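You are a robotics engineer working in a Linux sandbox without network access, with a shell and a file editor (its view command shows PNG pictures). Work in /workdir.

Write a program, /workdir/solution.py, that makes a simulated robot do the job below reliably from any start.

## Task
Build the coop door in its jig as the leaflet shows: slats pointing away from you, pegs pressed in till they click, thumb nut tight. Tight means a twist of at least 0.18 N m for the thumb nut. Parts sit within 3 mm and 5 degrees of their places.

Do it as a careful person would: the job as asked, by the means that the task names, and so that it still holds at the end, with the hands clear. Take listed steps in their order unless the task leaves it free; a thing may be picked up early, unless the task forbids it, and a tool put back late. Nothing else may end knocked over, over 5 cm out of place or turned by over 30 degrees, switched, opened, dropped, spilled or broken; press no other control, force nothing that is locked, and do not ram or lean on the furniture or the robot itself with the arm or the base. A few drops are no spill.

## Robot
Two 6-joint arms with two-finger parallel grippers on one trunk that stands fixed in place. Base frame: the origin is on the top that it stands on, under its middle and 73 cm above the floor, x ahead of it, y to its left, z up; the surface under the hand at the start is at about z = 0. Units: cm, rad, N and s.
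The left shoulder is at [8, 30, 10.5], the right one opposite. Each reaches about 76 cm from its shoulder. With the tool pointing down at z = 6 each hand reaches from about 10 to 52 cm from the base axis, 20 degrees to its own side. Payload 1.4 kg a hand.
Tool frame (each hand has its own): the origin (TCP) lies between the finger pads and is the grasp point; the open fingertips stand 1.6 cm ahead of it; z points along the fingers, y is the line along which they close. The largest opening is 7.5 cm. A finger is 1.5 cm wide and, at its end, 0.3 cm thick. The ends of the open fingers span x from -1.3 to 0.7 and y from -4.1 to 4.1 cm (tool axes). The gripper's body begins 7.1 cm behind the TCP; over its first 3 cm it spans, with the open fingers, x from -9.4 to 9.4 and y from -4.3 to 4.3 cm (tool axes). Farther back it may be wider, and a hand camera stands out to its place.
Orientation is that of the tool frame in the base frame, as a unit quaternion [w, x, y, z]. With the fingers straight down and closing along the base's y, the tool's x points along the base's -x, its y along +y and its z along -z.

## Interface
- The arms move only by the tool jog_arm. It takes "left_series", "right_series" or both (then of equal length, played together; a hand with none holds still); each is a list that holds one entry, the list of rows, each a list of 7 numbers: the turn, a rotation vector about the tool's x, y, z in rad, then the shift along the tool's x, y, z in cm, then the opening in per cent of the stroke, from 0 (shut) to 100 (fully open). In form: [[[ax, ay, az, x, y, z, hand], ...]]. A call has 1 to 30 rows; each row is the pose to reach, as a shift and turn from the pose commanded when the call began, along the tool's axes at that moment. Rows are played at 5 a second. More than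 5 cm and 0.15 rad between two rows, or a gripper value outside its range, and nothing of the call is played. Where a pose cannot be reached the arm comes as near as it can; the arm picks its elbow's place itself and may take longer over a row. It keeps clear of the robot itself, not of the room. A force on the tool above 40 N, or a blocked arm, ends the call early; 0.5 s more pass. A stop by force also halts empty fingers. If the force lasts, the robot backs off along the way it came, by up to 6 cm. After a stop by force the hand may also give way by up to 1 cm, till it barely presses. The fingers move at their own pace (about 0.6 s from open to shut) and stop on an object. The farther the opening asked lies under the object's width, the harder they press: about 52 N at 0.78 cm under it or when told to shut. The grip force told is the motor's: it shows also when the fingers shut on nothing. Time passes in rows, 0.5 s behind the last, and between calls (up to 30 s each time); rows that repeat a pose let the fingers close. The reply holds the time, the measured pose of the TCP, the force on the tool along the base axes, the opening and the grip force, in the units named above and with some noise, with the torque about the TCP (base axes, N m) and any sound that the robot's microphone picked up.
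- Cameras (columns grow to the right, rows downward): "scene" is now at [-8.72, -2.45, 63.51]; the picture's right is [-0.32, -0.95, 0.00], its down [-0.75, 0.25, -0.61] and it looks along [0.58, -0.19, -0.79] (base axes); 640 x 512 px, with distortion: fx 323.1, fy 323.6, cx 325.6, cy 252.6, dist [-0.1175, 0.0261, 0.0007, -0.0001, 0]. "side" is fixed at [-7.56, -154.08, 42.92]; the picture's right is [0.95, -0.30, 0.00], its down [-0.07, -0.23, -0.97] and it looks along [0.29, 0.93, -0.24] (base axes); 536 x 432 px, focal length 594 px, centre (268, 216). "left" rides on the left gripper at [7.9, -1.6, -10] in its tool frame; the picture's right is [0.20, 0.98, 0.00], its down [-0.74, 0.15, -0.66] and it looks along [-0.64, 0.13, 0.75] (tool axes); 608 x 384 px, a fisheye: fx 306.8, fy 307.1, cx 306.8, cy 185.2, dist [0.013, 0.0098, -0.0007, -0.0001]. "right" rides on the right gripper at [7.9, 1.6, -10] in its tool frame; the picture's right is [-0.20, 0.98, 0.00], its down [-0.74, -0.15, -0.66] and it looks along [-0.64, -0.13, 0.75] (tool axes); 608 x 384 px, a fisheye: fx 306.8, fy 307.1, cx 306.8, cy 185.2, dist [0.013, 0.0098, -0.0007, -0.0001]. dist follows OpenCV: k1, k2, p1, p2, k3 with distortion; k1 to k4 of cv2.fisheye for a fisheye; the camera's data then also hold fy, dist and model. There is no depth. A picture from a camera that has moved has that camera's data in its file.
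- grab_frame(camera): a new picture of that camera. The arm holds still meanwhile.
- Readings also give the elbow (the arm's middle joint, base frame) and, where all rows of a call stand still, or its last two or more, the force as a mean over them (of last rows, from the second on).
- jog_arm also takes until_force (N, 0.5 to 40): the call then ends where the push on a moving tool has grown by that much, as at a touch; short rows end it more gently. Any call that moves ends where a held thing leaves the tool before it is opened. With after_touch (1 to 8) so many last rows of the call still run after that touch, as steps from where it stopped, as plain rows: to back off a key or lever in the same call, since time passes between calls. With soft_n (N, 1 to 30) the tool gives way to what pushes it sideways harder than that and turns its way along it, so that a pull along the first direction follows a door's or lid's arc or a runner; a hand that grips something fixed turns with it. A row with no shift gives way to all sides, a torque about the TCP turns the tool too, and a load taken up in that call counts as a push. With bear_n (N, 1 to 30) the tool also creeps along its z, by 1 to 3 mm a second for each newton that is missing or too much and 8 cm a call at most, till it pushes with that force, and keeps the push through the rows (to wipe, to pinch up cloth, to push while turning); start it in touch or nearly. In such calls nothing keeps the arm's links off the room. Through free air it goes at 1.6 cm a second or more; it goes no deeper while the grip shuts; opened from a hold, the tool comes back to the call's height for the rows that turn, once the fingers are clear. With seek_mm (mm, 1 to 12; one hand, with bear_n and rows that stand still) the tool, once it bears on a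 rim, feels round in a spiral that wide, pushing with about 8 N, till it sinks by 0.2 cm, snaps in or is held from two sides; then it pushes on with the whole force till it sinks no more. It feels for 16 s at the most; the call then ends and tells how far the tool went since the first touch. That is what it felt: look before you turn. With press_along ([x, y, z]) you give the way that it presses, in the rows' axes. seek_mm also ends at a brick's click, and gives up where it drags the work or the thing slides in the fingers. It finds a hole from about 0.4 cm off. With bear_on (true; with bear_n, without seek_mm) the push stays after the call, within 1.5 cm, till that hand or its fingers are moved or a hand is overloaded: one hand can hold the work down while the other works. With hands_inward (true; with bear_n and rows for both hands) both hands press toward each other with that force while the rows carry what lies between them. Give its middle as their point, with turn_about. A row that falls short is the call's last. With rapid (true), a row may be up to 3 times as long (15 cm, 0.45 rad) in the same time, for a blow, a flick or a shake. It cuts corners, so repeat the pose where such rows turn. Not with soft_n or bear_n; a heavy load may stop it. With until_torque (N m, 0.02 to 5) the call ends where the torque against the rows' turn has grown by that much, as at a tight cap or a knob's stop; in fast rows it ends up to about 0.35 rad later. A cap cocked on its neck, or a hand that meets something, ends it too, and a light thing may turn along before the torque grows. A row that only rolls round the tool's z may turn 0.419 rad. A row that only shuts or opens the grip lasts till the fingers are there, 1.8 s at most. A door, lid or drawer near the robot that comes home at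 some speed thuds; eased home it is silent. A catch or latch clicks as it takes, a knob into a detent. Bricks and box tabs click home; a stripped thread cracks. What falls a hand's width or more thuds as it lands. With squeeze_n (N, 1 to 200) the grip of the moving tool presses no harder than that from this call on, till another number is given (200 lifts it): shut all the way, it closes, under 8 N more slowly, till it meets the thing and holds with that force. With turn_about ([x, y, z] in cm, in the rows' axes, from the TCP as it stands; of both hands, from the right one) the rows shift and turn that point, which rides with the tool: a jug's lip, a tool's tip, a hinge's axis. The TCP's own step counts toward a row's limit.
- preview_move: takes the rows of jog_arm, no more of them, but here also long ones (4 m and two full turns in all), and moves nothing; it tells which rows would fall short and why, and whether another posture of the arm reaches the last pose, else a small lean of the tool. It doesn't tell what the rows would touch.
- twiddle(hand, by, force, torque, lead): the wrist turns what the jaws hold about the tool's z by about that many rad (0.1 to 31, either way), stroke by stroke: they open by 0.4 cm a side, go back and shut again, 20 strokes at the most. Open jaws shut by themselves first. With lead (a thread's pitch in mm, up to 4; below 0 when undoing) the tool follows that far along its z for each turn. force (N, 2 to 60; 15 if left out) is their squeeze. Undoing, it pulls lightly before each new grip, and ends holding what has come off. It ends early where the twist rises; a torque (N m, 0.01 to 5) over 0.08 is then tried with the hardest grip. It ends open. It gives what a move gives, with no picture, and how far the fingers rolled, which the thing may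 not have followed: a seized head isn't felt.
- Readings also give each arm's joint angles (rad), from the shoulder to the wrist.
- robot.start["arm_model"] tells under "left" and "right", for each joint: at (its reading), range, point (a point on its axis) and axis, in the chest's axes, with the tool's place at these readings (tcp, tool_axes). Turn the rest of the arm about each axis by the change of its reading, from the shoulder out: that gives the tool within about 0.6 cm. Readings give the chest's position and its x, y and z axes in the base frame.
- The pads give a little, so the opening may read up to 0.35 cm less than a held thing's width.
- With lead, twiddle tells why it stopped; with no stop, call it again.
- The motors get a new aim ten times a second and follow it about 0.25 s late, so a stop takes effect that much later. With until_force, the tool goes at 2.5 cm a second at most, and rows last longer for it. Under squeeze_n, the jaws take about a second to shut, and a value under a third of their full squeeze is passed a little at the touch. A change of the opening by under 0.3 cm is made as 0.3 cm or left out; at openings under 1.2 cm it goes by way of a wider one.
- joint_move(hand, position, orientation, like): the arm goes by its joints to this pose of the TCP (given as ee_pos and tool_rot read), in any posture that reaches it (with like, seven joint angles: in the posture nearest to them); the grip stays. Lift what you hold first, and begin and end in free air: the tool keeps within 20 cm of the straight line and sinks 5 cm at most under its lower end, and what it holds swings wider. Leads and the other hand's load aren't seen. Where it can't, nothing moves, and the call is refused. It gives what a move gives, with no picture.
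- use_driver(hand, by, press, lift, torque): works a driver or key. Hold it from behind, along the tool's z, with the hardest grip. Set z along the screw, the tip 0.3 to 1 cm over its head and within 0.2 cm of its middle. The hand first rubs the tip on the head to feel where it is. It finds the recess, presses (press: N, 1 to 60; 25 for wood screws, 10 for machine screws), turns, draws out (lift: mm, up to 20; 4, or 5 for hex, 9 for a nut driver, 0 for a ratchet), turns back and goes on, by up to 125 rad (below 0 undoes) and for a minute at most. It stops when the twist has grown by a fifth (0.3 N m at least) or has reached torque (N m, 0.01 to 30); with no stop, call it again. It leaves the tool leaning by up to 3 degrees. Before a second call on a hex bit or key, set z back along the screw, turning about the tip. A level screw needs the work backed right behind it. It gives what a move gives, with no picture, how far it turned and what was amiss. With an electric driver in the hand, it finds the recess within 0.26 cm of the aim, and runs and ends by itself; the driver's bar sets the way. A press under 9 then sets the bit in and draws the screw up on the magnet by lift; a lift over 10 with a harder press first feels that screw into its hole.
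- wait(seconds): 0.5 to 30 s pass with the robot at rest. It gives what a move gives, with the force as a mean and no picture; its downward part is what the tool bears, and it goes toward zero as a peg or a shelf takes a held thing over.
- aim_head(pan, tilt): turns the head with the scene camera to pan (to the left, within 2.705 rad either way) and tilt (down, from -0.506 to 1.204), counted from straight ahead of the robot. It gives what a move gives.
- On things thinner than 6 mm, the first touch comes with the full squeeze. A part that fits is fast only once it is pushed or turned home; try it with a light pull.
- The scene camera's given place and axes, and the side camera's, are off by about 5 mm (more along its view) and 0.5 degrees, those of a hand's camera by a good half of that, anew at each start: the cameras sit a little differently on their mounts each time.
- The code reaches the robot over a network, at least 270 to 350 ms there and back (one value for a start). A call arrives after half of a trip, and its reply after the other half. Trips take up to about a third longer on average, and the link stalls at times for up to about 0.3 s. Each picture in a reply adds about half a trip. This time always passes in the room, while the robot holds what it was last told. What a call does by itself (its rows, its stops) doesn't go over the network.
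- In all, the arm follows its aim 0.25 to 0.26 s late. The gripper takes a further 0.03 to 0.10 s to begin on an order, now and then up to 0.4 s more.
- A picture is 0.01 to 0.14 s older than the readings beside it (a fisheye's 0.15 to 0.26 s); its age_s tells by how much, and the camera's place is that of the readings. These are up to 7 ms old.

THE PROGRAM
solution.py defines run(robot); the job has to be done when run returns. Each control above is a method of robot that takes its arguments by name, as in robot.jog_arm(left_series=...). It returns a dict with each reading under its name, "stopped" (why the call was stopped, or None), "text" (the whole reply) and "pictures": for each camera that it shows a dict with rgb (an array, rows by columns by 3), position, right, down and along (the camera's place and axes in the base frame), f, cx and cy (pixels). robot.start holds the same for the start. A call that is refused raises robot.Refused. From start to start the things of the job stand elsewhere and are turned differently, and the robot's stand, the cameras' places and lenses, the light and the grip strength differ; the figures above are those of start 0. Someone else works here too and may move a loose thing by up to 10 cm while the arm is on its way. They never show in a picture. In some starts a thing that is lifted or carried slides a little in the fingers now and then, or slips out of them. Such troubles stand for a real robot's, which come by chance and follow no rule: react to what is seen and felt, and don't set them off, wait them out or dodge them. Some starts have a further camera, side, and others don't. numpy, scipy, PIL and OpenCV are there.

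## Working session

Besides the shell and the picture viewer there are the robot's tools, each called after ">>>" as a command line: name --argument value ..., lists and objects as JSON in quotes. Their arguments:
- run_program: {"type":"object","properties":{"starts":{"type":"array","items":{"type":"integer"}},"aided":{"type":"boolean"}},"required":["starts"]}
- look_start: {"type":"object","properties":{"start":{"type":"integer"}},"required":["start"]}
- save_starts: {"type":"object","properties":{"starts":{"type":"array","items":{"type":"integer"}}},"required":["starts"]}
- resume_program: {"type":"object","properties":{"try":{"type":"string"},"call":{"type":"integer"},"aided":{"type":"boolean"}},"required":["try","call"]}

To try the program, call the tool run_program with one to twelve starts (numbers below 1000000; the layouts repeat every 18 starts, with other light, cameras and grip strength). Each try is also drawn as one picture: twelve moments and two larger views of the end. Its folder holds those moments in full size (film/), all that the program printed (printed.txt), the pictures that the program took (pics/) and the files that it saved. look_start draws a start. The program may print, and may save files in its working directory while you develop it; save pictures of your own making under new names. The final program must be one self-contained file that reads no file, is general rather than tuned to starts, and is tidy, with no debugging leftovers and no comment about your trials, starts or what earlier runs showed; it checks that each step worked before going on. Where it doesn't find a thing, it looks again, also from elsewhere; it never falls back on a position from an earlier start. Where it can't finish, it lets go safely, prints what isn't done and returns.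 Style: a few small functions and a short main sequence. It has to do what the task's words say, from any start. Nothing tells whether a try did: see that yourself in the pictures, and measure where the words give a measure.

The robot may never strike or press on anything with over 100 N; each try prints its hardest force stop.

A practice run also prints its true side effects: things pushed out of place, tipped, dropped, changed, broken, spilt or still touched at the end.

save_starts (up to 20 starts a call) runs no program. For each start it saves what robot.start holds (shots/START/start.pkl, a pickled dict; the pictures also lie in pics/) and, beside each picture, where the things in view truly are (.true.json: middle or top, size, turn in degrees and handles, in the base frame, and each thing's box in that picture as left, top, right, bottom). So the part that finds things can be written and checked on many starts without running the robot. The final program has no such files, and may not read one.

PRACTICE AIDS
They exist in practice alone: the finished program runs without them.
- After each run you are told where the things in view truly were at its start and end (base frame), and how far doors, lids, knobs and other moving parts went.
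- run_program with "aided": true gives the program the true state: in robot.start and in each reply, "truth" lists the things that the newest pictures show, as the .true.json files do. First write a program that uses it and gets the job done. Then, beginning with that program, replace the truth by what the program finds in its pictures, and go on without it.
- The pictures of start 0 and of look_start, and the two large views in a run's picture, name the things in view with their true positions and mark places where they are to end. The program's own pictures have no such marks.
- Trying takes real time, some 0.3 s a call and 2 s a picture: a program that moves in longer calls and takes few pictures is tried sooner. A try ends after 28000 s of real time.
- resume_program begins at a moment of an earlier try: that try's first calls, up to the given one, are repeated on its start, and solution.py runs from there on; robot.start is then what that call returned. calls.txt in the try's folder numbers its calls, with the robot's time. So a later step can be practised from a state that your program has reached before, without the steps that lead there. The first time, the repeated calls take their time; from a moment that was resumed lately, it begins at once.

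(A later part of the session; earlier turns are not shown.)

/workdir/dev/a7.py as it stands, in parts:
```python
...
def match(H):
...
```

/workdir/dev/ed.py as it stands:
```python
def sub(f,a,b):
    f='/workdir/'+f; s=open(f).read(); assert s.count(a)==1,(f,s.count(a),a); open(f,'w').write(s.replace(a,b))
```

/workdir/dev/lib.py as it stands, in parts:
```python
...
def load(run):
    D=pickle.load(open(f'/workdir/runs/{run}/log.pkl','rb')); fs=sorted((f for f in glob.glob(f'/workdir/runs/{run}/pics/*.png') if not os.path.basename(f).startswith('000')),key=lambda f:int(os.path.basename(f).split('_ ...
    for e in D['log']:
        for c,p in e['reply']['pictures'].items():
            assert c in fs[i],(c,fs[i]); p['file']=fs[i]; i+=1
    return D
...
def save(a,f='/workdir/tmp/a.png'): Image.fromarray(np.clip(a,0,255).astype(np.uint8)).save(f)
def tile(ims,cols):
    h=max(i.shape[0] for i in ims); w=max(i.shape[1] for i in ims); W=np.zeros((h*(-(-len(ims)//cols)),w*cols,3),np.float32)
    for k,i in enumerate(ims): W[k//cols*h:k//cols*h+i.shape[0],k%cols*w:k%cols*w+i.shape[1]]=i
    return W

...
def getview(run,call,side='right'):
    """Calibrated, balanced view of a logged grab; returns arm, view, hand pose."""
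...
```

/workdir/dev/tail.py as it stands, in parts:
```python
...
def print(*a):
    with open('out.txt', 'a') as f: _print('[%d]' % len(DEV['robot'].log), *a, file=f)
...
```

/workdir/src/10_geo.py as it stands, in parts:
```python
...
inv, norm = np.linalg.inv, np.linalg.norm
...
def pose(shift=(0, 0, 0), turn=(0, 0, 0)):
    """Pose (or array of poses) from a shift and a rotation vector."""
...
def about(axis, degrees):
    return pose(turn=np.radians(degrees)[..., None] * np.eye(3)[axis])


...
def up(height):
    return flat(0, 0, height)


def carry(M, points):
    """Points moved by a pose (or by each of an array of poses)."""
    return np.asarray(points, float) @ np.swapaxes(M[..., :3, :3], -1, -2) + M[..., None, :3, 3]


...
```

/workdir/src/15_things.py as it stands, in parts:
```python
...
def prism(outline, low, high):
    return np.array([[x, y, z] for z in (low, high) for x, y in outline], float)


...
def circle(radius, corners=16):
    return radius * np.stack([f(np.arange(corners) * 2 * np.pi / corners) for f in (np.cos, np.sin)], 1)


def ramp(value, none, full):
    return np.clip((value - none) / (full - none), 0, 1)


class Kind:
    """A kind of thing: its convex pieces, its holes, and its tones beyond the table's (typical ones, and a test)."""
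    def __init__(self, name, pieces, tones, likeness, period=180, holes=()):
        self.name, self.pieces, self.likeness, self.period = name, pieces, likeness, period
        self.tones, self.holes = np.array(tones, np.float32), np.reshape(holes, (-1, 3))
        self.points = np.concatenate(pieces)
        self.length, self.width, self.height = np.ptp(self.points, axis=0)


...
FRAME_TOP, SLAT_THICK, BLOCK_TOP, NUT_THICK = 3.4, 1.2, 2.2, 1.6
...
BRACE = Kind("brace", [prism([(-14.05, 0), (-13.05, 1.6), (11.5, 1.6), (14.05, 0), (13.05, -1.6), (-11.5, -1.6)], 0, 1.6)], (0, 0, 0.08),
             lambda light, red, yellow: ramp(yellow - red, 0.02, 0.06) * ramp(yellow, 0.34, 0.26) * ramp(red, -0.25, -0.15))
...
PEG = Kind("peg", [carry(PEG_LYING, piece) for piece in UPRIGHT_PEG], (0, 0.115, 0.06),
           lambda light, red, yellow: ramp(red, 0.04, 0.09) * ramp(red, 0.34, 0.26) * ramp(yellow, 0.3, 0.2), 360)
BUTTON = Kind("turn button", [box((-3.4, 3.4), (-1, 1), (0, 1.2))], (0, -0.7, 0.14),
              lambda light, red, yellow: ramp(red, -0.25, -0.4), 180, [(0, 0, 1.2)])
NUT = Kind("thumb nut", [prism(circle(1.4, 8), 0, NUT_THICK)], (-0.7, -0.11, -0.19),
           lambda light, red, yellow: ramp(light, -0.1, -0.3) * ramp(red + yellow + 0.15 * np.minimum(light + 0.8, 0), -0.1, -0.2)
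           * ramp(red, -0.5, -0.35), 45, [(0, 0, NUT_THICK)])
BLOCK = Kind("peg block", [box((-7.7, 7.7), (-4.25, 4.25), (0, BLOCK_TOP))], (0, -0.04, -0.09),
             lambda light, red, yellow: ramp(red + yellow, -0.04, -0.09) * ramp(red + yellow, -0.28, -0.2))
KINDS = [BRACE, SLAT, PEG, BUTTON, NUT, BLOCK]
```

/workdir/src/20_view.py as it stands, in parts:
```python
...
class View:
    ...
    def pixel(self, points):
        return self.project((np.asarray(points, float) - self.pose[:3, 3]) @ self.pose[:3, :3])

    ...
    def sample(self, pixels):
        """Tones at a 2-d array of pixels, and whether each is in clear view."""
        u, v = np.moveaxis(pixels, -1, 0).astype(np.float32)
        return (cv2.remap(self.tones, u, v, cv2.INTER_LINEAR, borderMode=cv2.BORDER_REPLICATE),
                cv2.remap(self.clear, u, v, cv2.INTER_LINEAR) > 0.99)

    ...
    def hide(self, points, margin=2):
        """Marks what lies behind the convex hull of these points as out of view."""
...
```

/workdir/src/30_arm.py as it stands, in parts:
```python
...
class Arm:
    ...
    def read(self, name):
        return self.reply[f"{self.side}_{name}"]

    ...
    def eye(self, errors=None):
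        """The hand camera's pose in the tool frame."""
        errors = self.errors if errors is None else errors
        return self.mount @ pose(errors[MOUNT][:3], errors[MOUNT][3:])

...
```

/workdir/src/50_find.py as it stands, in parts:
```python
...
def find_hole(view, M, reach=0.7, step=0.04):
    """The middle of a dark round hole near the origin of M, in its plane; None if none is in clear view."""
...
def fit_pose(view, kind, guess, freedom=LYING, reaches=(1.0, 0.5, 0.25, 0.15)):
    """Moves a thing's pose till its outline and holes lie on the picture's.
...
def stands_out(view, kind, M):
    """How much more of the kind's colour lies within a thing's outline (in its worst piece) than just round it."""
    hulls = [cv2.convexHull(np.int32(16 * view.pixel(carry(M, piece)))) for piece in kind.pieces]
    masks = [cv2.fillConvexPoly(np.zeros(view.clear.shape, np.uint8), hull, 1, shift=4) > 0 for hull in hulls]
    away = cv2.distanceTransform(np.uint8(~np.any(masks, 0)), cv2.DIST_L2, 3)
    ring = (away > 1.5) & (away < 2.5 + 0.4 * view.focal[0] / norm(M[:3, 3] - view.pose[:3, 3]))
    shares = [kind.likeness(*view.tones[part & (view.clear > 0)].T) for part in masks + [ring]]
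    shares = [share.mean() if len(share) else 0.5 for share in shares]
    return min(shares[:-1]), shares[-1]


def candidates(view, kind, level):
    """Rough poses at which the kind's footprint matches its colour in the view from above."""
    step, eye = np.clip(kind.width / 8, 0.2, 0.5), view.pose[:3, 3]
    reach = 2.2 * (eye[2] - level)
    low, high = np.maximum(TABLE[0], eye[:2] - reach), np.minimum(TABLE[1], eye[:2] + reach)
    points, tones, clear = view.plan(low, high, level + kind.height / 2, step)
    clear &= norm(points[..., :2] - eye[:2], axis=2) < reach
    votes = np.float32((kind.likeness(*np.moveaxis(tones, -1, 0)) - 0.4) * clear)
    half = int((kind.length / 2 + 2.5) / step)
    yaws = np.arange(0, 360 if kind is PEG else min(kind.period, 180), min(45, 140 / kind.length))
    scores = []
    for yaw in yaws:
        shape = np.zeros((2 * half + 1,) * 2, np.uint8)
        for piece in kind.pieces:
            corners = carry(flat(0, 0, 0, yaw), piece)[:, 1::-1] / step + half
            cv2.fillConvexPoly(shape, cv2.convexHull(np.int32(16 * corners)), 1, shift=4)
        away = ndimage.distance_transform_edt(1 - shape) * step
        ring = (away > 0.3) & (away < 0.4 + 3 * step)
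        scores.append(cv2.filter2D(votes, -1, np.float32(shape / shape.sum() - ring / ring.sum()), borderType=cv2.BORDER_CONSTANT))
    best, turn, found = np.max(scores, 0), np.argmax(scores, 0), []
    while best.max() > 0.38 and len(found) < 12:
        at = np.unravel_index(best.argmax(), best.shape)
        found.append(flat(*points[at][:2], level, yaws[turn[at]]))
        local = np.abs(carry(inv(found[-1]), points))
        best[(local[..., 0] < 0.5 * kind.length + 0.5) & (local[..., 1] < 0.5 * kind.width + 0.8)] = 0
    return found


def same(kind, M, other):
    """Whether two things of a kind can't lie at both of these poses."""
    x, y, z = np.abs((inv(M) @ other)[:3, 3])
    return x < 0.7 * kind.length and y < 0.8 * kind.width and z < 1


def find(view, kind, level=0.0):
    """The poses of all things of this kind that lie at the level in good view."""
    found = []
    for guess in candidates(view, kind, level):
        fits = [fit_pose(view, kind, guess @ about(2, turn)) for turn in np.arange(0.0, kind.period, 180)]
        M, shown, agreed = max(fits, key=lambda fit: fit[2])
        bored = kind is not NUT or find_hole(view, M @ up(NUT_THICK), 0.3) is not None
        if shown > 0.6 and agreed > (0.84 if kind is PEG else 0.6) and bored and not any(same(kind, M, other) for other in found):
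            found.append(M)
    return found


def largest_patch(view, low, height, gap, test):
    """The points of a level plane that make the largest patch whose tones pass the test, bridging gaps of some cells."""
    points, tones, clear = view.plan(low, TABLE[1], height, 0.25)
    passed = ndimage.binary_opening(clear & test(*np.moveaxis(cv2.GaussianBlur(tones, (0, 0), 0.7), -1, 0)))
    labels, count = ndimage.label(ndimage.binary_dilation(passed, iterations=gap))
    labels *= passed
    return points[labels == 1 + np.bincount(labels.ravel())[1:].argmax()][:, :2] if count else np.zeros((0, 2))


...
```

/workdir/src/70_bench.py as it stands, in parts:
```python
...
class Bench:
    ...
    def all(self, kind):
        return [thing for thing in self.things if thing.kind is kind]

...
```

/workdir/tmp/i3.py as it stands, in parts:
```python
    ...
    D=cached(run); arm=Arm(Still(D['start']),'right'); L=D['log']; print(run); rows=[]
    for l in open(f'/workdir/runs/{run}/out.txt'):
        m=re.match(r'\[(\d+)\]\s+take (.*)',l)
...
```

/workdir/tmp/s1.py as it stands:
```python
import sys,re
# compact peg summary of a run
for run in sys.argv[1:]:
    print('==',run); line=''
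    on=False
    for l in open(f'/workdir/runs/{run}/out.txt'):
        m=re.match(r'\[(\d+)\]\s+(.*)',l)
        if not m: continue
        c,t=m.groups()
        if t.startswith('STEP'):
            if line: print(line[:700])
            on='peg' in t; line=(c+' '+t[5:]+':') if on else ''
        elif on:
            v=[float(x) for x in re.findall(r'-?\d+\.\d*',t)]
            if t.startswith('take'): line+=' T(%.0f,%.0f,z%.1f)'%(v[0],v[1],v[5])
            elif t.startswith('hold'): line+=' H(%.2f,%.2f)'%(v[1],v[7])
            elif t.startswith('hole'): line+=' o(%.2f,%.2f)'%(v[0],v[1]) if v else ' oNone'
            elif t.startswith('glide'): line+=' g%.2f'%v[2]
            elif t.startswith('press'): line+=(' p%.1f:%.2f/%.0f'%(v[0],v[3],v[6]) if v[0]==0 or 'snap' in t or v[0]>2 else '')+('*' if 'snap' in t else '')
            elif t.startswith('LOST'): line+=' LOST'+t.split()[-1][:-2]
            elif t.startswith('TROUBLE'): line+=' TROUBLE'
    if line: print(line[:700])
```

View /workdir/tmp/a.png

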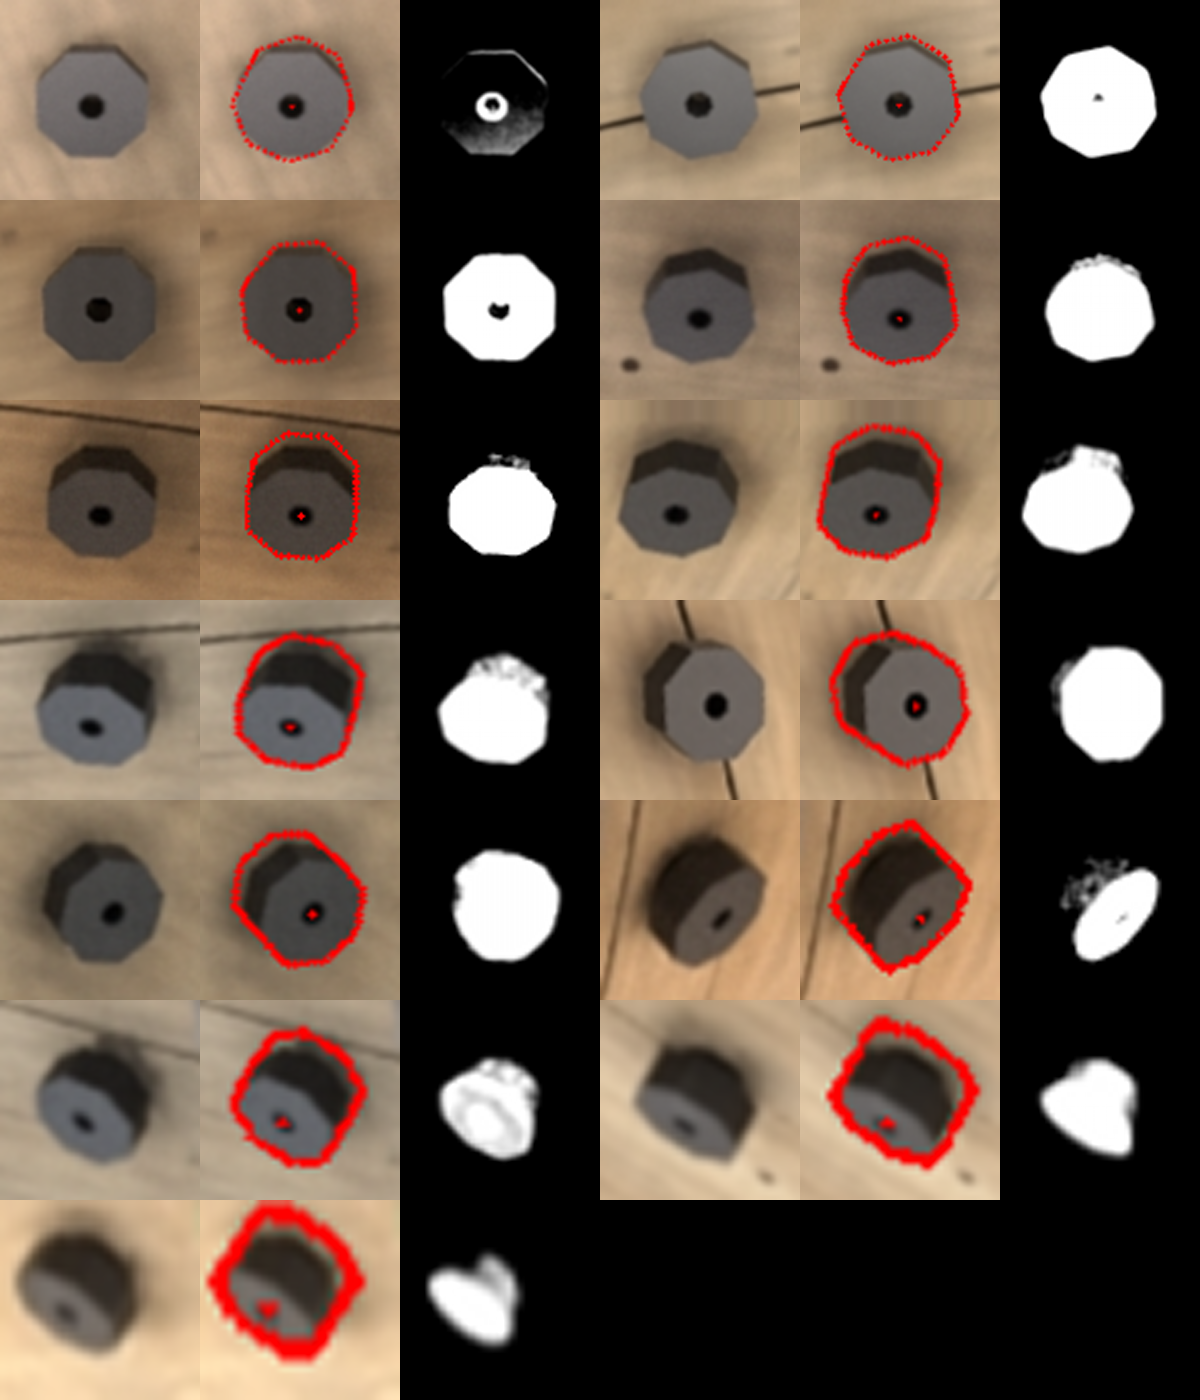

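```bash
cd /workdir && export OMP_NUM_THREADS=1 && python3 - <<'E'
exec(open('dev/ed.py').read())
import re
s=open('src/15_things.py').read()
a=s.index('NUT = Kind('); b=s.index('BLOCK = Kind(')
s=s[:a]+'''NUT = Kind("thumb nut", [prism(circle(1.4, 8), 0.4, NUT_THICK), prism(circle(0.6, 8), 0, 0.4)], (-0.7, -0.11, -0.19),
           lambda light, red, yellow: np.maximum(ramp(red + yellow + 0.1 * light, -0.17, -0.24), ramp(light, -0.9, -1.25))
           * ramp(red, -0.5, -0.35), 45, [(0, 0, NUT_THICK)])
'''+s[b:]
open('src/15_things.py','w').write(s)
sub('src/50_find.py',"    return min(shares[:-1]), shares[-1]","    return min(shares[:-1]) - shares[-1]")
s=open('src/50_find.py').read()
a=s.index('def find(view'); b=s.index('def largest_patch')
s=s[:a]+'''def find(view, kind, level=0.0):
    """The poses of all things of this kind that lie at the level in good view."""
    fits, found = [], []
    for guess in candidates(view, kind, level):
        for turn in np.arange(0.0, kind.period, 180):
            M, shown, agreed = fit_pose(view, kind, guess @ about(2, turn))
            if shown > 0.6 and agreed > 0.6 and (kind is not NUT or find_hole(view, M @ up(NUT_THICK), 0.3) is not None):
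                fits.append(((agreed + stands_out(view, kind, M)) / 2, M))
    for score, M in sorted(fits, key=lambda fit: -fit[0]):
        if score > kind.sure and not any(same(kind, M, other) or same(kind, other, M) for other in found):
            found.append(M)
    return found


'''+s[b:]
open('src/50_find.py','w').write(s)
sub('src/15_things.py',"        self.length, self.width, self.height = np.ptp(self.points, axis=0)","        self.length, self.width, self.height = np.ptp(self.points, axis=0)\n        self.sure = 0.78 if name == 'peg' else 0.55")
sub('src/50_find.py',"reach = 2.2 * (eye[2] - level)","reach = 2.0 * (eye[2] - level)")
E
cat > tmp/d10.py <<'E'
exec(open('/workdir/dev/lib.py').read())
dset=pickle.load(open('tmp/dset.pkl','rb')); part=int(sys.argv[1]); out=[]; T=[]
names={PEG:'wooden peg',NUT:'thumb nut',BUTTON:'turn button',BRACE:'pointed brace',BLOCK:'peg block'}
for run,c in dset[part::2]:
    arm,view,hand=getview(run,c)
    for M,corners in view.fixed: view.hide(carry(M,corners))
    off=np.r_[view.frame[:2,3]-[37,-19],0]; eye=view.pose[:3,3]
    for kind in names:
        tr=[t for t in view.truth if t['name']==names[kind] and t['centre'][2]<1.2]; F=find(view,kind)
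        for j,t in enumerate(tr):
            P=np.array(t['centre'])+off; r=min(kind.length/2,6); px=view.pixel(P+np.array([[r,0,0],[-r,0,0],[0,r,0],[0,-r,0],[0,0,0]]))
            if view.sample(px[None])[1].all(): T.append((run,c,kind.name,norm(P[:2]-eye[:2])/eye[2],min([norm(P[:2]-M[:2,3]) for M in F]+[99]),P))
        for M in F:
            out.append((run,c,kind.name,norm(M[:2,3]-eye[:2])/eye[2],min([norm((np.array(t['centre'])+off)[:2]-M[:2,3]) for t in tr]+[99]),M,fit_pose(view,kind,M,reaches=(0.15,))[2],stands_out(view,kind,M)))
pickle.dump((out,T),open(f'tmp/cand{part}.pkl','wb'))
E
cat > tmp/d11.py <<'E'
exec(open('/workdir/dev/lib.py').read())
C=[];T=[]
for p in (0,1):
    a,b=pickle.load(open(f'tmp/cand{p}.pkl','rb')); C+=a; T+=b
for k in KINDS:
    c=[x for x in C if x[2]==k.name]; t=[x for x in T if x[2]==k.name]
    if not c: continue
    print(k.name,'found',len(c),'false',sum(x[4]>1.2 for x in c),'recall',*['%d/%d'%(sum(x[4]<1.2 for x in t if a<=x[3]<b),sum(a<=x[3]<b for x in t)) for a,b in ((0,.6),(.6,1.2),(1.2,1.9))],'scores',np.percentile([(x[6]+x[7])/2 for x in c if x[4]<1.2],[0,5,50]))
    print('  false',[(x[0][-2:],x[1],round(x[3],1),round(x[4],1),round((x[6]+x[7])/2,2)) for x in c if x[4]>1.2][:12])
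    print('  missed',[(x[0][-2:],x[1],round(x[3],1),int(x[5][0]),int(x[5][1])) for x in t if x[4]>1.2 and x[3]<1.2][:14])
E
time (python3 tmp/d10.py 0 & python3 tmp/d10.py 1; wait); python3 tmp/d11.py | sed 's/np.float[0-9]*//g'
```

```text
brace found 54 false 0 recall 0/0 1/1 1/1 scores [0.56 0.6  0.77]
  false []
  missed []
peg found 718 false 0 recall 160/160 204/204 210/213 scores [0.78 0.85 0.93]
  false []
  missed []
turn button found 81 false 0 recall 11/11 19/19 31/31 scores [0.74 0.83 0.91]
  false []
  missed []
thumb nut found 65 false 0 recall 11/11 30/31 20/38 scores [0.7  0.75 0.85]
  false []
  missed [('t7', 265, (0.6), 43, -55)]
peg block found 61 false 15 recall 0/0 11/18 0/3 scores [0.66 0.68 0.82]
  false [('t1', 29, (1.8), 99, (0.88)), ('t1', 1742, (1.5), 99, (0.76)), ('t5', 47, (1.1), 99, (0.8)), ('t7', 2321, (1.5), 99, (0.76)), ('t9', 47, (1.2), 99, (0.78)), ('t9', 69, (1.1), (1.7), (0.61)), ('16', 47, (1.2), 99, (0.73)), ('17', 47, (1.2), 99, (0.77)), ('t2', 47, (1.2), 99, (0.78)), ('t2', 81, (1.8), (1.5), (0.75)), ('t1', 47, (1.2), 99, (0.76)), ('t1', 88, (1.3), (1.5), (0.94))]
  missed [('t5', 69, (1.0), 28, -57), ('t7', 269, (0.8), 28, -57), ('t9', 69, (1.0), 26, -57), ('t1', 69, (1.0), 27, -57), ('t1', 443, (1.0), 27, -57), ('t1', 818, (1.2), 27, -57), ('t7', 69, (1.0), 28, -57)]
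real	1m59.849s
user	3m50.161s
sys	0m1.169s
```

```bash
cd /workdir && export OMP_NUM_THREADS=1 && cat dev/e8.py; cat runs/020_start9/out.txt | cut -c1-170 | head -60; grep -h "take" runs/018_start*/out.txt | awk '{$1="";print}' | cut -c1-110 | grep -v slat | head -70
```

```text
def run(robot):
    bench = Bench(robot); arm = bench.right; bench.park(arm)
    def series(tag, act, n=10):
        E = []; Q = []
        for i in range(n + 1):
            if i: act(i)
            E.append((arm.reading() - arm.chain(arm.q)[0])[:3, 3] * 10); Q.append((np.array(arm.read('joint angles'))[JOINTS] - arm.q) * 1e3)
        E = np.array(E); Q = np.array(Q); print(tag)
        print('    r ', (E @ [0.64, -0.77, 0]).round(1)); print('    z ', E[:, 2].round(1)); print('    j2', Q[:, 1].round(0), 'j4', Q[:, 2].round(0))
    def wait(i): arm.reply = robot.wait(seconds=1.0)
    def grip(i): arm.grip(3.0 if i % 2 else 0)
    q = np.array([-0.935, 0.909, 0.948, 0.892, 1.662, 1.752]); goal = up(3) @ arm.chain(q)[0]
    for size, act in ((1, wait), (1, lambda i: arm.play([arm.q])), (1, lambda i: arm.play([arm.q] * 5)), (1, grip), (1, lambda i: arm.play(arm.shake(arm.q))), (2, lambda i: arm.play(arm.shake(arm.q, 2)))):
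        arm.follow([arm.solve(up(3.5) @ goal, q)[0]])
        rows = arm.rows(arm.line(goal), 1.5)
        arm.play(rows + arm.shake(rows[-1], size))
        series('shake %d' % size, act)
[13] shake 1
[13]     r  [-0.7 -0.7 -0.7 -0.6 -0.6 -0.6 -0.6 -0.6 -0.6 -0.6 -0.6]
[13]     z  [-0.4 -0.4 -0.3 -0.3 -0.3 -0.3 -0.2 -0.2 -0.2 -0.2 -0.1]
[13]     j2 [-1. -1. -1. -1. -1. -1. -1. -1. -1. -1. -1.] j4 [2. 2. 2. 2. 2. 2. 2. 2. 2. 2. 2.]
[25] shake 1
[25]     r  [2.5 2.6 2.6 2.6 2.6 2.6 2.7 2.7 2.7 2.7 2.7]
[25]     z  [3.3 3.3 3.3 3.3 3.3 3.3 3.3 3.2 3.2 3.2 3.1]
[25]     j2 [1. 1. 1. 3. 3. 3. 3. 3. 3. 3. 3.] j4 [-12. -12. -12. -14. -14. -14. -14. -14. -14. -14. -14.]
[37] shake 1
[37]     r  [-1.3 -1.3 -1.4 -1.4 -1.4 -1.4 -1.4 -1.5 -1.5 -1.5 -1.5]
[37]     z  [-1.5 -1.5 -1.5 -1.4 -1.4 -1.4 -1.3 -1.3 -1.2 -1.2 -1.1]
[37]     j2 [-1. -3. -3. -3. -3. -3. -3. -3. -3. -3. -4.] j4 [7. 7. 7. 7. 7. 7. 9. 9. 9. 9. 9.]
[49] shake 1
[49]     r  [-2.6 -0.7  1.3 -2.9 -0.9  0.2  0.3 -0.9  1.3  1.5  0.9]
[49]     z  [-3.9 -1.2  2.4 -4.  -1.1  0.8  0.8 -1.   2.4  2.7  1.8]
[49]     j2 [ 1.  3.  3. -1. -1. -1. -1. -1.  1. -1. -1.] j4 [  9.  -2. -12.  12.   3.  -2.  -2.   3.  -9.  -9.  -5.]
[61] shake 1
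[61]     r  [-0.2 -1.2 -1.5 -0.5 -2.6 -2.3  0.5  2.2  0.1  0.8  0.9]
[61]     z  [-0.8 -2.7 -2.4 -0.6 -4.  -4.2  0.2  2.5 -0.4 -0.4  1.5]
[61]     j2 [ 4.  3. -3.  4. -1. -1.  1.  3.  4.  4.  3.] j4 [ -7.   3.  10.  -9.  14.  12.  -4. -12.  -9.  -7.  -9.]
[73] shake 2
[73]     r  [ 0.8 -1.7 -1.8 -2.  -0.5 -0.1  2.3  1.7 -1.1  0.8  3.1]
[73]     z  [ 1.1 -1.5 -3.7 -3.9 -1.4 -0.   4.   1.6 -3.6  0.1  3.8]
[73]     j2 [ 1. -3.  1.  3.  1. -6.  1.  1.  4.  3.  1.] j4 [ -4.   7.   9.   3.   2.  10. -16.  -5.  -0.  -7. -12.]
 take brace [ 27.33 -41.6 0. ] 2 off [ 0.18 0.01 -0.01] width 3.11
 take peg [ 51.49 -61.51 0. ] -30 off [-0.13 -0. -0.26] width 1.44
 take peg [ 40.45 -63.61 0. ] -111 off [-0.05 0.11 -0.21] width 1.44
 take peg [ 45.95 -21.24 5.25] -88 off [0. 0.01 0.17] width 1.42
 take peg [ 45.95 -21.24 5.14] -89 off [-0.11 0.04 -0.04] width 1.46
 take peg [ 39. -73.06 0. ] 14 off [ 0.1 -0.16 0.38] width 1.44
 take peg [ 55.87 -46.17 0. ] 159 off [ 0.06 -0.05 0.17] width 1.42
 take peg [ 52.41 -51.8 0. ] -119 off [-0.1 -0.08 0.04] width 1.42
 take peg [ 47.56 -44.56 0. ] 82 off [ 0.08 -0.06 -0.02] width 1.43
 take peg [ 61.51 -61.69 0. ] -20 off [ 0.04 -0.03 -0.04] width 1.42
 take peg [ 46.4 -10.35 4.62] 130 off [-0.01 0.24 0.16] width 0.0
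 take peg [ 46.76 -44.62 0. ] 11 off [-0.06 0.09 0.12] width 1.42
 take peg [ 31.46 -42.25 0. ] 15 off [0.17 0.06 0.15] width 1.44
 take peg [ 31.43 -42.25 0. ] 12 off [-0.05 0.02 -0.12] width 1.42
 take peg [ 34.43 -69.17 0. ] -170 off [-0.04 0.02 -0.02] width 1.46
 take peg [ 39.19 -57.46 0. ] -122 off [-0.15 0.03 -0.04] width 1.42
 take turn button [ 18.13 -55.05 0. ] 86 off [-0.04 -0.09 0.03] width 1.89
 take thumb nut [ 6.86 -54.85 0. ] -22 off [-0.01 0.04 0.06] width 2.5
 take brace [ 30.91 -41.71 0. ] 2 off [0.04 0.01 0.01] width 3.12
 take brace [ 30.9 -41.88 0. ] 2 off [-0.02 0.01 0.03] width 3.12
 take brace [13.63 -9.44 0. ] 100 off [-0.03 0.03 0.02] width 3.12
 take brace [13.37 -9.26 0. ] 100 off [-0.01 0.04 0.05] width 3.12
 take brace [13.34 -9.35 0. ] 100 off [-0. -0.01 0.02] width 3.12
 take peg [ 57.82 -39.2 0. ] 64 off [ 0.12 -0.02 0.17] width 1.43
 take peg [ 48.13 -56.01 0. ] -143 off [-0.21 0.15 -0.18] width 1.44
 take peg [ 13.3 -58.83 0. ] -82 off [-0.06 0.03 0.08] width 1.43
 take peg [ 7.73 -44.05 0. ] -103 off [-0.03 -0.07 -0.03] width 1.44
 take peg [ 5.54 -55.28 0. ] -59 off [ 0.08 -0. 0.07] width 1.43
 take peg [ 11.04 -52.58 0. ] 90 off [ 0.07 0.08 -0.08] width 1.44
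 take peg [ 11.69 -51.45 0. ] -10 off [ 0.13 0.04 -0.07] width 1.43
 take peg [ 30.02 -69.82 0. ] 108 off [-0.05 0.04 -0.08] width 1.44
 take peg [ 24.13 -69.32 0. ] -160 off [ 0.05 -0.05 -0.03] width 1.43
 take peg [ 30.59 -44.29 0. ] 4 off [-0.03 -0.12 0.06] width 1.43
 take peg [ 24.22 -68.75 0. ] -8 off [ 0.1 -0.26 0.27] width 1.41
 take peg [ 27.87 -20.86 5.08] -81 off [ 0.04 0.05 -0.06] width 1.43
 take peg [ 27.87 -20.83 4.99] -80 off [-0.02 0.04 -0.05] width 1.43
 take peg [ 16.35 -64.8 0. ] -96 off [ 0.04 -0.05 -0.09] width 1.43
 take peg [ 18.82 -50.72 0. ] -131 off [ 0.09 -0.03 0.04] width 1.44
 take turn button [ 40.35 -54.45 0. ] 44 off [-0. -0. 0.05] width 1.88
 take brace [ 37.59 -44.02 0. ] 4 off [ 0.02 -0.01 -0. ] width 3.11
 take peg [ 50.74 -58.67 0. ] 127 off [-0.02 -0.01 0.02] width 1.46
 take peg [ 43.63 -43.66 0. ] 70 off [0.05 0.08 0.01] width 1.43
 take peg [ 43.33 -68.76 0. ] -22 off [-0.01 -0.12 0.08] width 1.46
 take peg [ 36.61 -60.3 0. ] -80 off [ 0.06 -0.05 0.09] width 1.43
 take peg [ 37.25 -73.87 0. ] 164 off [ 0.12 -0.14 0.18] width 1.46
 take peg [ 15.72 -55.4 0. ] -76 off [-0.01 0.08 -0.08] width 1.43
 take peg [ 47.62 -17.01 5.14] 121 off [-0.05 -0.01 -0.08] width 1.43
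 take peg [ 12.51 -68.97 0. ] -168 off [-0.06 -0.12 -0.02] width 1.43
 take peg [ 5.85 -54.46 0. ] 140 off [0.07 0.09 0.01] width 1.46
 take peg [ 5.89 -55.3 0. ] -24 off [-0.01 0.05 -0.08] width 1.43
 take peg [ 39.54 -56.7 0. ] 34 off [ 0.06 0.01 -0.01] width 1.43
 take peg [ 39.82 -46.02 0. ] 6 off [ 0.03 0.05 -0.01] width 1.46
 take turn button [ 14.78 -43.05 0. ] -4 off [-0.09 0.03 -0.04] width 1.88
 take turn button [ 15.33 -43.57 0. ] 8 off [0.01 0. 0.06] width 1.88
 take thumb nut [ 43.12 -55.66 0. ] 5 off [-0.04 -0.02 -0.01] width 2.52
 take brace [ 26.66 -42. 0. ] 172 off [-0.08 0. -0.03] width 3.12
 take peg [ 13.35 -54.68 0. ] -94 off [ 0.05 -0.06 -0.07] width 1.43
 take peg [ 13.08 -60.99 0. ] -115 off [0.06 0.06 0.04] width 1.46
 take peg [ 41.43 -49.68 0. ] -83 off [-0.02 -0.03 -0.03] width 1.46
 take peg [ 36.87 -44.27 0. ] 5 off [-0.03 -0.05 -0.05] width 1.46
 take peg [ 37.39 -51.34 0. ] 67 off [ 0.1 -0.02 0.19] width 1.46
 take peg [ 36.26 -51.12 0. ] -35 off [-0.04 0.07 -0.12] width 1.46
 take peg [ 42.57 -56.66 0. ] 121 off [-0.2 0.07 -0.14] width 1.46
 take peg [ 39.16 -53.62 0. ] -140 off [0.04 0.01 0.09] width 1.43
 take peg [ 39.03 -52.59 0. ] -46 off [ 0.07 -0.04 0.1 ] width 1.43
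 take peg [ 20.47 -68.78 0. ] 156 off [-0.07 0.09 -0.19] width 1.46
 take peg [ 16.62 -68.8 0. ] 20 off [-0.01 -0.01 -0.02] width 1.46
 take peg [ 35.22 -71.73 0. ] 56 off [ 0.08 -0.03 0.03] width 1.46
 take peg [ 36.47 -60.28 0. ] 47 off [ 0.06 -0.17 0.08] width 1.43
 take peg [ 40.88 -74.83 0. ] -156 off [ 0.36 -0.19 0.55] width 0.0
```

```bash
cd /workdir && export OMP_NUM_THREADS=1 && python3 tmp/s1.py 018_start1 018_start5 018_start7 018_start9 | cut -c1-330
```

```text
== 018_start1
245 peg 1: T(51,-62,z-0.3) H(0.56,-0.12) o(0.04,0.08) g0.27 g1.23 p0.0:-0.41/11 p2.1:-1.25/30 TROUBLE
278 peg 2: T(40,-64,z-0.2) H(0.17,-0.04) o(-0.07,0.10) g-0.03 g0.62 p0.0:0.71/14 T(46,-21,z0.2) g0.51 p0.0:0.76/13 T(46,-21,z-0.0) g0.46 p0.0:0.67/13 p1.2:-0.28/17* p1.5:-0.36/21*
334 peg 3: T(39,-73,z0.4) H(0.52,0.15) o(0.01,0.10) g-0.01 g0.55 p0.0:0.73/13 p1.2:-0.24/14* p1.5:-0.33/20*
361 peg 4: T(56,-46,z0.2) T(52,-52,z0.0) T(48,-45,z-0.0) LOSTfetch T(62,-62,z-0.0) H(0.56,-0.16) o(0.11,0.07) g-0.21 g-0.01 p0.0:-0.21/1 p2.1:-1.48/13 T(46,-10,z0.2) TROUBLE
485 peg 5: LOSTfetch LOSTfetch LOSTfetch LOSTfetch T(47,-45,z0.1) H(0.47,-0.08) oNone g0.37 g-0.04 g0.36 g0.05 g0.38 g-0.09 g0.39 g-0.01 g0.38 g0.11 g0.36 g0.05 g0.39 g0.07 g0.37 g-0.10 g0.37 g-0.04 g0.40 g-0.08 g0.36 g-0.12 g0.38 g-0.08 g0.37 g-0.08 g0.41 g-0.03 g0.37 g0.00 g0.36 g-0.05 g0.36 g-0.15 g0.38 g-0.06 g0.36 g0.05 g0.
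902 peg 6: T(31,-42,z-0.1) H(0.31,0.03) o(-0.04,0.06) g0.55 g-0.08 g0.53 g-0.05 g0.52 g0.07 g0.53 g0.08 g0.26 g0.46 p0.0:0.41/12 p0.6:-0.04/18* p0.9:-0.34/22*
946 peg 7: LOSTfetch T(34,-69,z-0.0) LOSTfetch T(39,-57,z-0.0) H(0.59,-0.11) o(0.06,0.06) g-0.03 g0.07 p0.0:0.35/11 p0.3:0.03/13* p0.6:-0.13/16*
1127 peg 8: LOSTfetch LOSTfetch LOSTfetch LOSTfetch LOSTfetch LOSTfetch TROUBLE
== 018_start5
388 peg 1: T(58,-39,z0.2) H(0.56,0.33) o(0.05,0.02) g0.19 g0.49 p0.0:0.67/12 p0.9:-0.11/11* p1.2:-0.25/17*
417 peg 2: LOSTfetch T(48,-56,z-0.2) LOSTfetch T(13,-59,z0.1) H(0.28,-0.03) o(0.14,0.05) g-0.12 g0.02 p0.0:0.60/12 p0.9:-0.20/15* p1.2:-0.29/19*
583 peg 3: T(8,-44,z-0.0) T(6,-55,z0.1) H(0.58,-0.10) o(0.14,0.01) g0.10 g0.17 p0.0:0.39/10 p0.6:-0.08/11* p0.9:-0.17/11*
659 peg 4: T(11,-53,z-0.1) LOSTfetch LOSTfetch T(12,-51,z-0.1) H(0.56,-0.07) o(0.15,-0.08) g0.06 g0.35 p0.0:0.78/12 p1.2:-0.15/12* p1.5:-0.29/18*
812 peg 5: T(30,-70,z-0.1) T(24,-69,z-0.0) T(31,-44,z0.1) H(0.53,-0.10) o(-0.00,-0.10) g0.02 g0.37 p0.0:0.29/12 p0.3:-0.00/12* p0.6:-0.13/20*
892 peg 6: T(24,-69,z0.3) H(0.43,-0.13) o(-0.02,0.04) g-0.03 g0.45 p0.0:0.61/25 T(28,-21,z-0.1) g0.36 p0.0:0.48/18 T(28,-21,z-0.1) g0.44 p0.0:0.57/17 p0.6:-0.15/17* p0.9:-0.29/21*
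955 peg 7: LOSTfetch LOSTfetch T(16,-65,z-0.1) H(0.76,-0.07) o(0.07,-0.01) g0.04 g0.08 p0.0:0.44/12 p0.6:-0.07/12* p0.9:-0.17/21*
1180 peg 8: T(19,-51,z0.0) H(0.17,0.01) o(0.13,-0.01) g0.03 g0.08 p0.0:0.41/11 p0.6:-0.12/17* p0.9:-0.17/21*
== 018_start7
260 peg 1: T(51,-59,z0.0) LOSTfetch T(44,-44,z0.0) H(0.74,-0.10) o(0.19,-0.10) g-0.08 g0.16 p0.0:0.52/13 p0.9:-0.24/14* p1.2:-0.31/19*
344 peg 2: T(43,-69,z0.1) T(37,-60,z0.1) H(0.71,-0.13) o(0.18,-0.14) g-0.01 g0.32 p0.0:0.58/10 p0.9:-0.19/11* p1.2:-0.32/18*
426 peg 3: T(37,-74,z0.2) LOSTfetch T(16,-55,z-0.1) H(0.50,-0.07) o(0.03,-0.02) g0.44 g-0.05 g0.12 g0.51 p0.0:0.77/14 p2.1:-0.20/31 T(48,-17,z-0.1) g0.47 p0.0:0.65/12 p1.2:-0.30/14* p1.5:-0.35/19*
563 peg 4: LOSTfetch T(13,-69,z-0.0) H(0.67,-0.06) o(0.09,0.02) g0.01 g0.51 p0.0:0.62/13 p1.2:-0.26/13* p1.5:-0.32/18*
652 peg 5: T(6,-54,z0.0) T(6,-55,z-0.1) H(0.59,-0.10) o(0.09,-0.19) g-0.06 g-0.03 p0.0:0.27/11 p0.6:-0.14/17* p0.9:-0.40/23*
694 peg 6: T(40,-57,z-0.0) LOSTfetch T(40,-46,z-0.0) H(0.32,-0.08) o(0.03,0.04) g0.58 g0.01 g0.57 g0.03 g0.09 g0.15 p0.0:0.38/11 p0.6:-0.15/17* p0.9:-0.31/21*
811 peg 7: LOSTfetch LOSTfetch LOSTfetch LOSTfetch LOSTfetch LOSTfetch TROUBLE
1477 peg 8: LOSTfetch LOSTfetch LOSTfetch LOSTfetch LOSTfetch LOSTfetch TROUBLE
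== 018_start9
317 peg 1: T(13,-55,z-0.1) H(0.53,-0.16) o(0.03,0.05) g0.08 g0.18 p0.0:0.67/10 p1.2:-0.17/13* p1.5:-0.32/18*
344 peg 2: T(13,-61,z0.0) H(0.89,-0.06) o(0.15,-0.10) g0.21 g0.24 p0.0:0.50/12 p0.9:-0.26/12* p1.2:-0.35/18*
376 peg 3: T(41,-50,z-0.0) T(37,-44,z-0.1) H(0.61,-0.15) o(0.03,0.05) g0.21 g0.51 p0.0:0.59/13 p1.2:-0.33/17* p1.5:-0.41/19*
419 peg 4: T(37,-51,z0.2) T(36,-51,z-0.1) H(0.56,-0.09) o(-0.08,-0.04) g0.08 g0.58 p0.0:0.65/12 p1.5:-0.38/18* p1.8:-0.43/18*
460 peg 5: T(43,-57,z-0.1) T(39,-54,z0.1) T(39,-53,z0.1) H(0.20,-0.09) o(-0.00,-0.02) g0.08 g0.40 p0.0:0.39/12 p0.6:-0.20/12* p0.9:-0.26/21*
510 peg 6: T(20,-69,z-0.2) T(17,-69,z-0.0) H(0.44,0.04) o(-0.04,-0.01) g0.05 g0.52 p0.0:0.61/22 p0.6:-0.20/17* p0.9:-0.37/22*
548 peg 7: T(35,-72,z0.0) T(36,-60,z0.1) H(0.56,-0.01) o(-0.07,0.09) g0.09 g0.21 p0.0:0.43/12 p0.6:-0.11/10* p0.9:-0.26/19*
584 peg 8: T(41,-75,z0.6) LOSTpick T(42,-80,z0.2) T(37,-60,z0.0) H(0.41,0.09) o(-0.05,0.00) g0.12 g0.29 p0.0:0.45/11 p0.6:-0.19/11* p0.9:-0.25/19*
```

```bash
cd /workdir && export OMP_NUM_THREADS=1 && cat > tmp/j1.py <<'E'
exec(open('/workdir/dev/lib.py').read())
import re
ims=[]
for run in sys.argv[1:]:
    calls=[int(re.match(r'\[(\d+)',l).group(1)) for l in open(f'runs/{run}/out.txt') if 'hold peg' in l]
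    for c in calls[:6]:
        arm,view,hand=getview(run,c); im=view.rgb[90:330,190:430].copy(); cv2.putText(im,run[-1]+' %d'%c,(5,20),0,0.6,(255,0,255),2); ims.append(im)
save(tile(ims,6))
E
python3 tmp/j1.py 018_start1 018_start5 018_start7 018_start9
```

```text
(no output)
```

View /workdir/tmp/a.png

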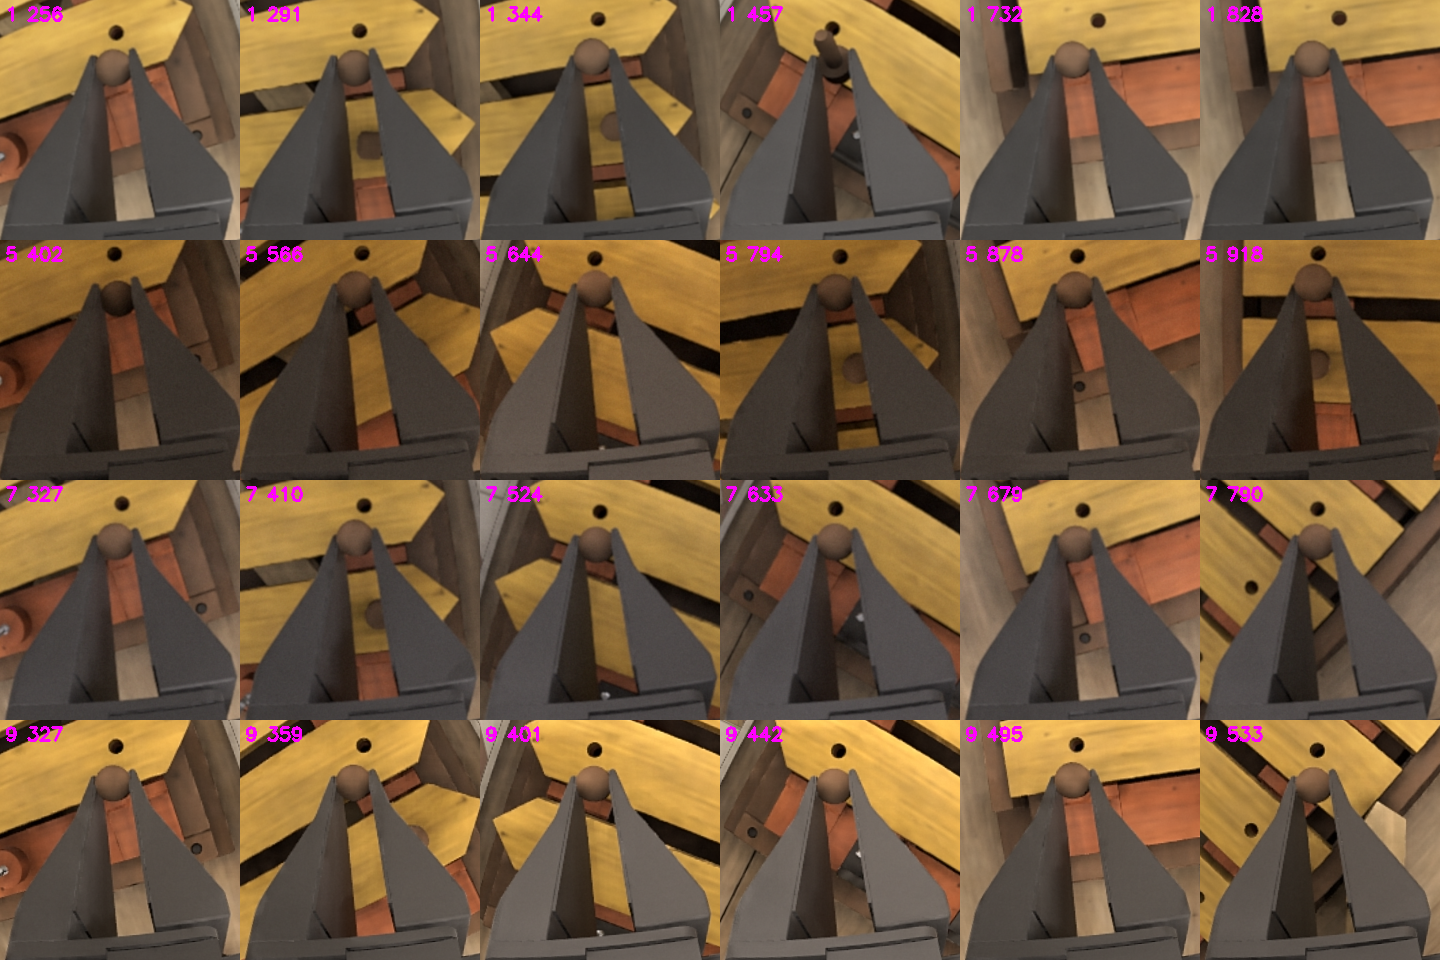

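```bash
cd /workdir && f(){ awk -v a=$2 -v b=$3 '{n=substr($1,2)+0} n>=a&&n<=b' runs/018_start$1/out.txt | grep -E "press|glide|hole" | sed 's/  */ /g' | cut -c1-150; echo; }; f 1 256 262; f 1 292 333; f 5 918 954; f 7 524 562; grep -h "left the tool" runs/018*/out.txt | head; grep -c "stopped" runs/018*/out.txt
```

```text
[256] hole [0.04 0.08 0. ]
[258] glide [0.02 0. 0.27] [-0.08 0.43 -0.01] F [2.3, -1.6, 0.6] [0.02, 0.04, -0.01] 1.44
[260] glide [0.21 0.59 1.23] [ 0.37 3.22 -0.22] F [-2.1, -0.8, 5.6] [0.03, 0.07, 0.01] 1.44

[294] glide [ 0.03 0.01 -0.03] [0.15 0.11 0.02] F [-1.7, 0.1, -1.8] [0.0, -0.03, 0.04] 1.43
[296] glide [0.14 0.25 0.62] [0.29 1.5 0.26] F [5.5, -3.6, 3.2] [-0.04, 0.05, 0.02] 1.42
[302] press 0.0 [-0.66 0.1 0.71] [2.3, -0.9, 14.1] 
[309] glide [0.14 0.24 0.51] [0.33 1.39 0.15] F [-5.5, 2.8, 0.7] [0.14, -0.02, -0.04] 1.42
[315] press 0.0 [-0.48 -0.02 0.76] [2.5, -2.7, 12.7] 
[321] glide [0.06 0.14 0.46] [-0.03 0.88 0.19] F [3.9, -1.2, 2.0] [0.01, 0.04, 0.0] 1.44
[327] press 0.0 [-0.04 0.15 0.67] [2.2, 0.2, 12.7] 
[328] press 0.3 [-0.11 0.2 0.56] [2.1, -1.3, 15.5] 
[329] press 0.6 [-0.08 0.18 0.47] [-2.3, -1.6, 17.7] 
[330] press 0.9 [-0.05 0.17 0.01] [-2.2, -2.1, 14.3] 
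[331] press 1.2 [-0.08 0.15 -0.28] [1.9, -3.2, 17.0] snap
[332] press 1.5 [-0.08 0.14 -0.36] [0.8, -2.5, 21.1] snap

[918] hole [-0.02 0.04 0. ]
[920] glide [-0.07 0.04 -0.03] [-0.06 0.15 -0.27] F [4.4, -2.9, -0.1] [-0.04, 0.07, -0.01] 1.43
[922] glide [-0.01 0.32 0.45] [ 0.39 1.57 -0.25] F [-0.2, 1.8, 3.0] [0.04, 0.08, -0.02] 1.43
[927] press 0.0 [-0.65 -0.02 0.61] [-1.6, -6.0, 25.4] 
[933] glide [-0. 0.35 0.36] [ 0.24 1.22 -0.03] F [0.6, -1.2, 0.7] [0.1, -0.01, -0.02] 1.43
[938] press 0.0 [-0.39 -0.05 0.48] [-2.6, -3.9, 17.8] 
[939] press 0.3 [-0.5 -0.02 0.32] [-1.1, -5.3, 24.4] 
[945] glide [-0.02 0.21 0.44] [ 0.53 1.18 -0.01] F [-3.6, 2.2, -0.2] [0.06, -0.04, -0.03] 1.43
[950] press 0.0 [-0.38 0.16 0.57] [0.1, -0.7, 17.1] 
[951] press 0.3 [-0.28 0.08 0.15] [-0.3, -2.3, 13.7] 
[952] press 0.6 [-0.29 0.07 -0.15] [-1.1, -2.6, 16.9] snap
[953] press 0.9 [-0.32 0.03 -0.29] [-1.1, -3.8, 21.3] snap

[524] hole [ 0.03 -0.02 0. ]
[526] glide [-0.06 -0.22 0.44] [0.04 1.26 0.24] F [3.1, 5.1, 3.6] [0.0, 0.06, 0.0] 1.43
[527] glide [ 0.1 -0.04 -0.05] [ 0.08 0.47 -0.17] F [-1.3, -0.9, -2.6] [-0.01, -0.1, 0.0] 1.43
[530] glide [ 0.09 -0.02 0.12] [-0.13 0.61 0. ] F [0.8, 4.0, 0.4] [-0.03, -0.03, 0.02] 1.46
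[532] glide [ 0.15 -0.2 0.51] [-0.29 1.38 0.21] F [-1.4, 1.4, 2.7] [-0.01, -0.01, 0.02] 1.46
[537] press 0.0 [ 0.08 -0.14 0.77] [2.8, 3.3, 13.6] 
[538] press 0.3 [ 0.1 -0.15 0.7 ] [1.0, 2.8, 16.4] 
[539] press 0.6 [ 0.12 -0.15 0.63] [-0.7, 2.7, 19.2] 
[540] press 0.9 [ 0.09 -0.17 0.51] [-2.3, 2.5, 22.5] 
[541] press 1.2 [ 0.04 -0.21 0.38] [-2.9, 3.4, 24.2] 
[542] press 1.5 [-0.04 -0.22 0.21] [-1.9, 2.5, 26.9] 
[543] press 1.8 [-0.02 -0.23 -0.14] [-3.3, 3.1, 27.0] 
[544] press 2.1 [-0.06 -0.23 -0.2 ] [-4.1, 4.7, 31.3] 
[550] glide [ 0.14 -0.19 0.47] [-0.17 1.27 -0.09] F [1.7, 2.2, 0.9] [-0.07, 0.01, -0.02] 1.43
[556] press 0.0 [-0.19 -0.21 0.65] [2.0, 2.9, 12.5] 
[557] press 0.3 [-0.14 -0.28 0.54] [2.5, 3.2, 14.1] 
[558] press 0.6 [-0.12 -0.31 0.47] [-0.3, 1.9, 18.6] 
[559] press 0.9 [-0.11 -0.3 0.4 ] [-2.3, 3.1, 21.7] 
[560] press 1.2 [-0.21 -0.17 -0.3 ] [-3.7, 1.7, 14.1] snap
[561] press 1.5 [-0.23 -0.14 -0.35] [0.1, 3.6, 19.1] snap

[2157]   [2157] jog_arm stopped: stopped in row 5 (right hand): the held thing left the tool; the commanded pose is now the measured one
runs/018_start1/out.txt:1
runs/018_start5/out.txt:0
runs/018_start7/out.txt:2
runs/018_start9/out.txt:2
```

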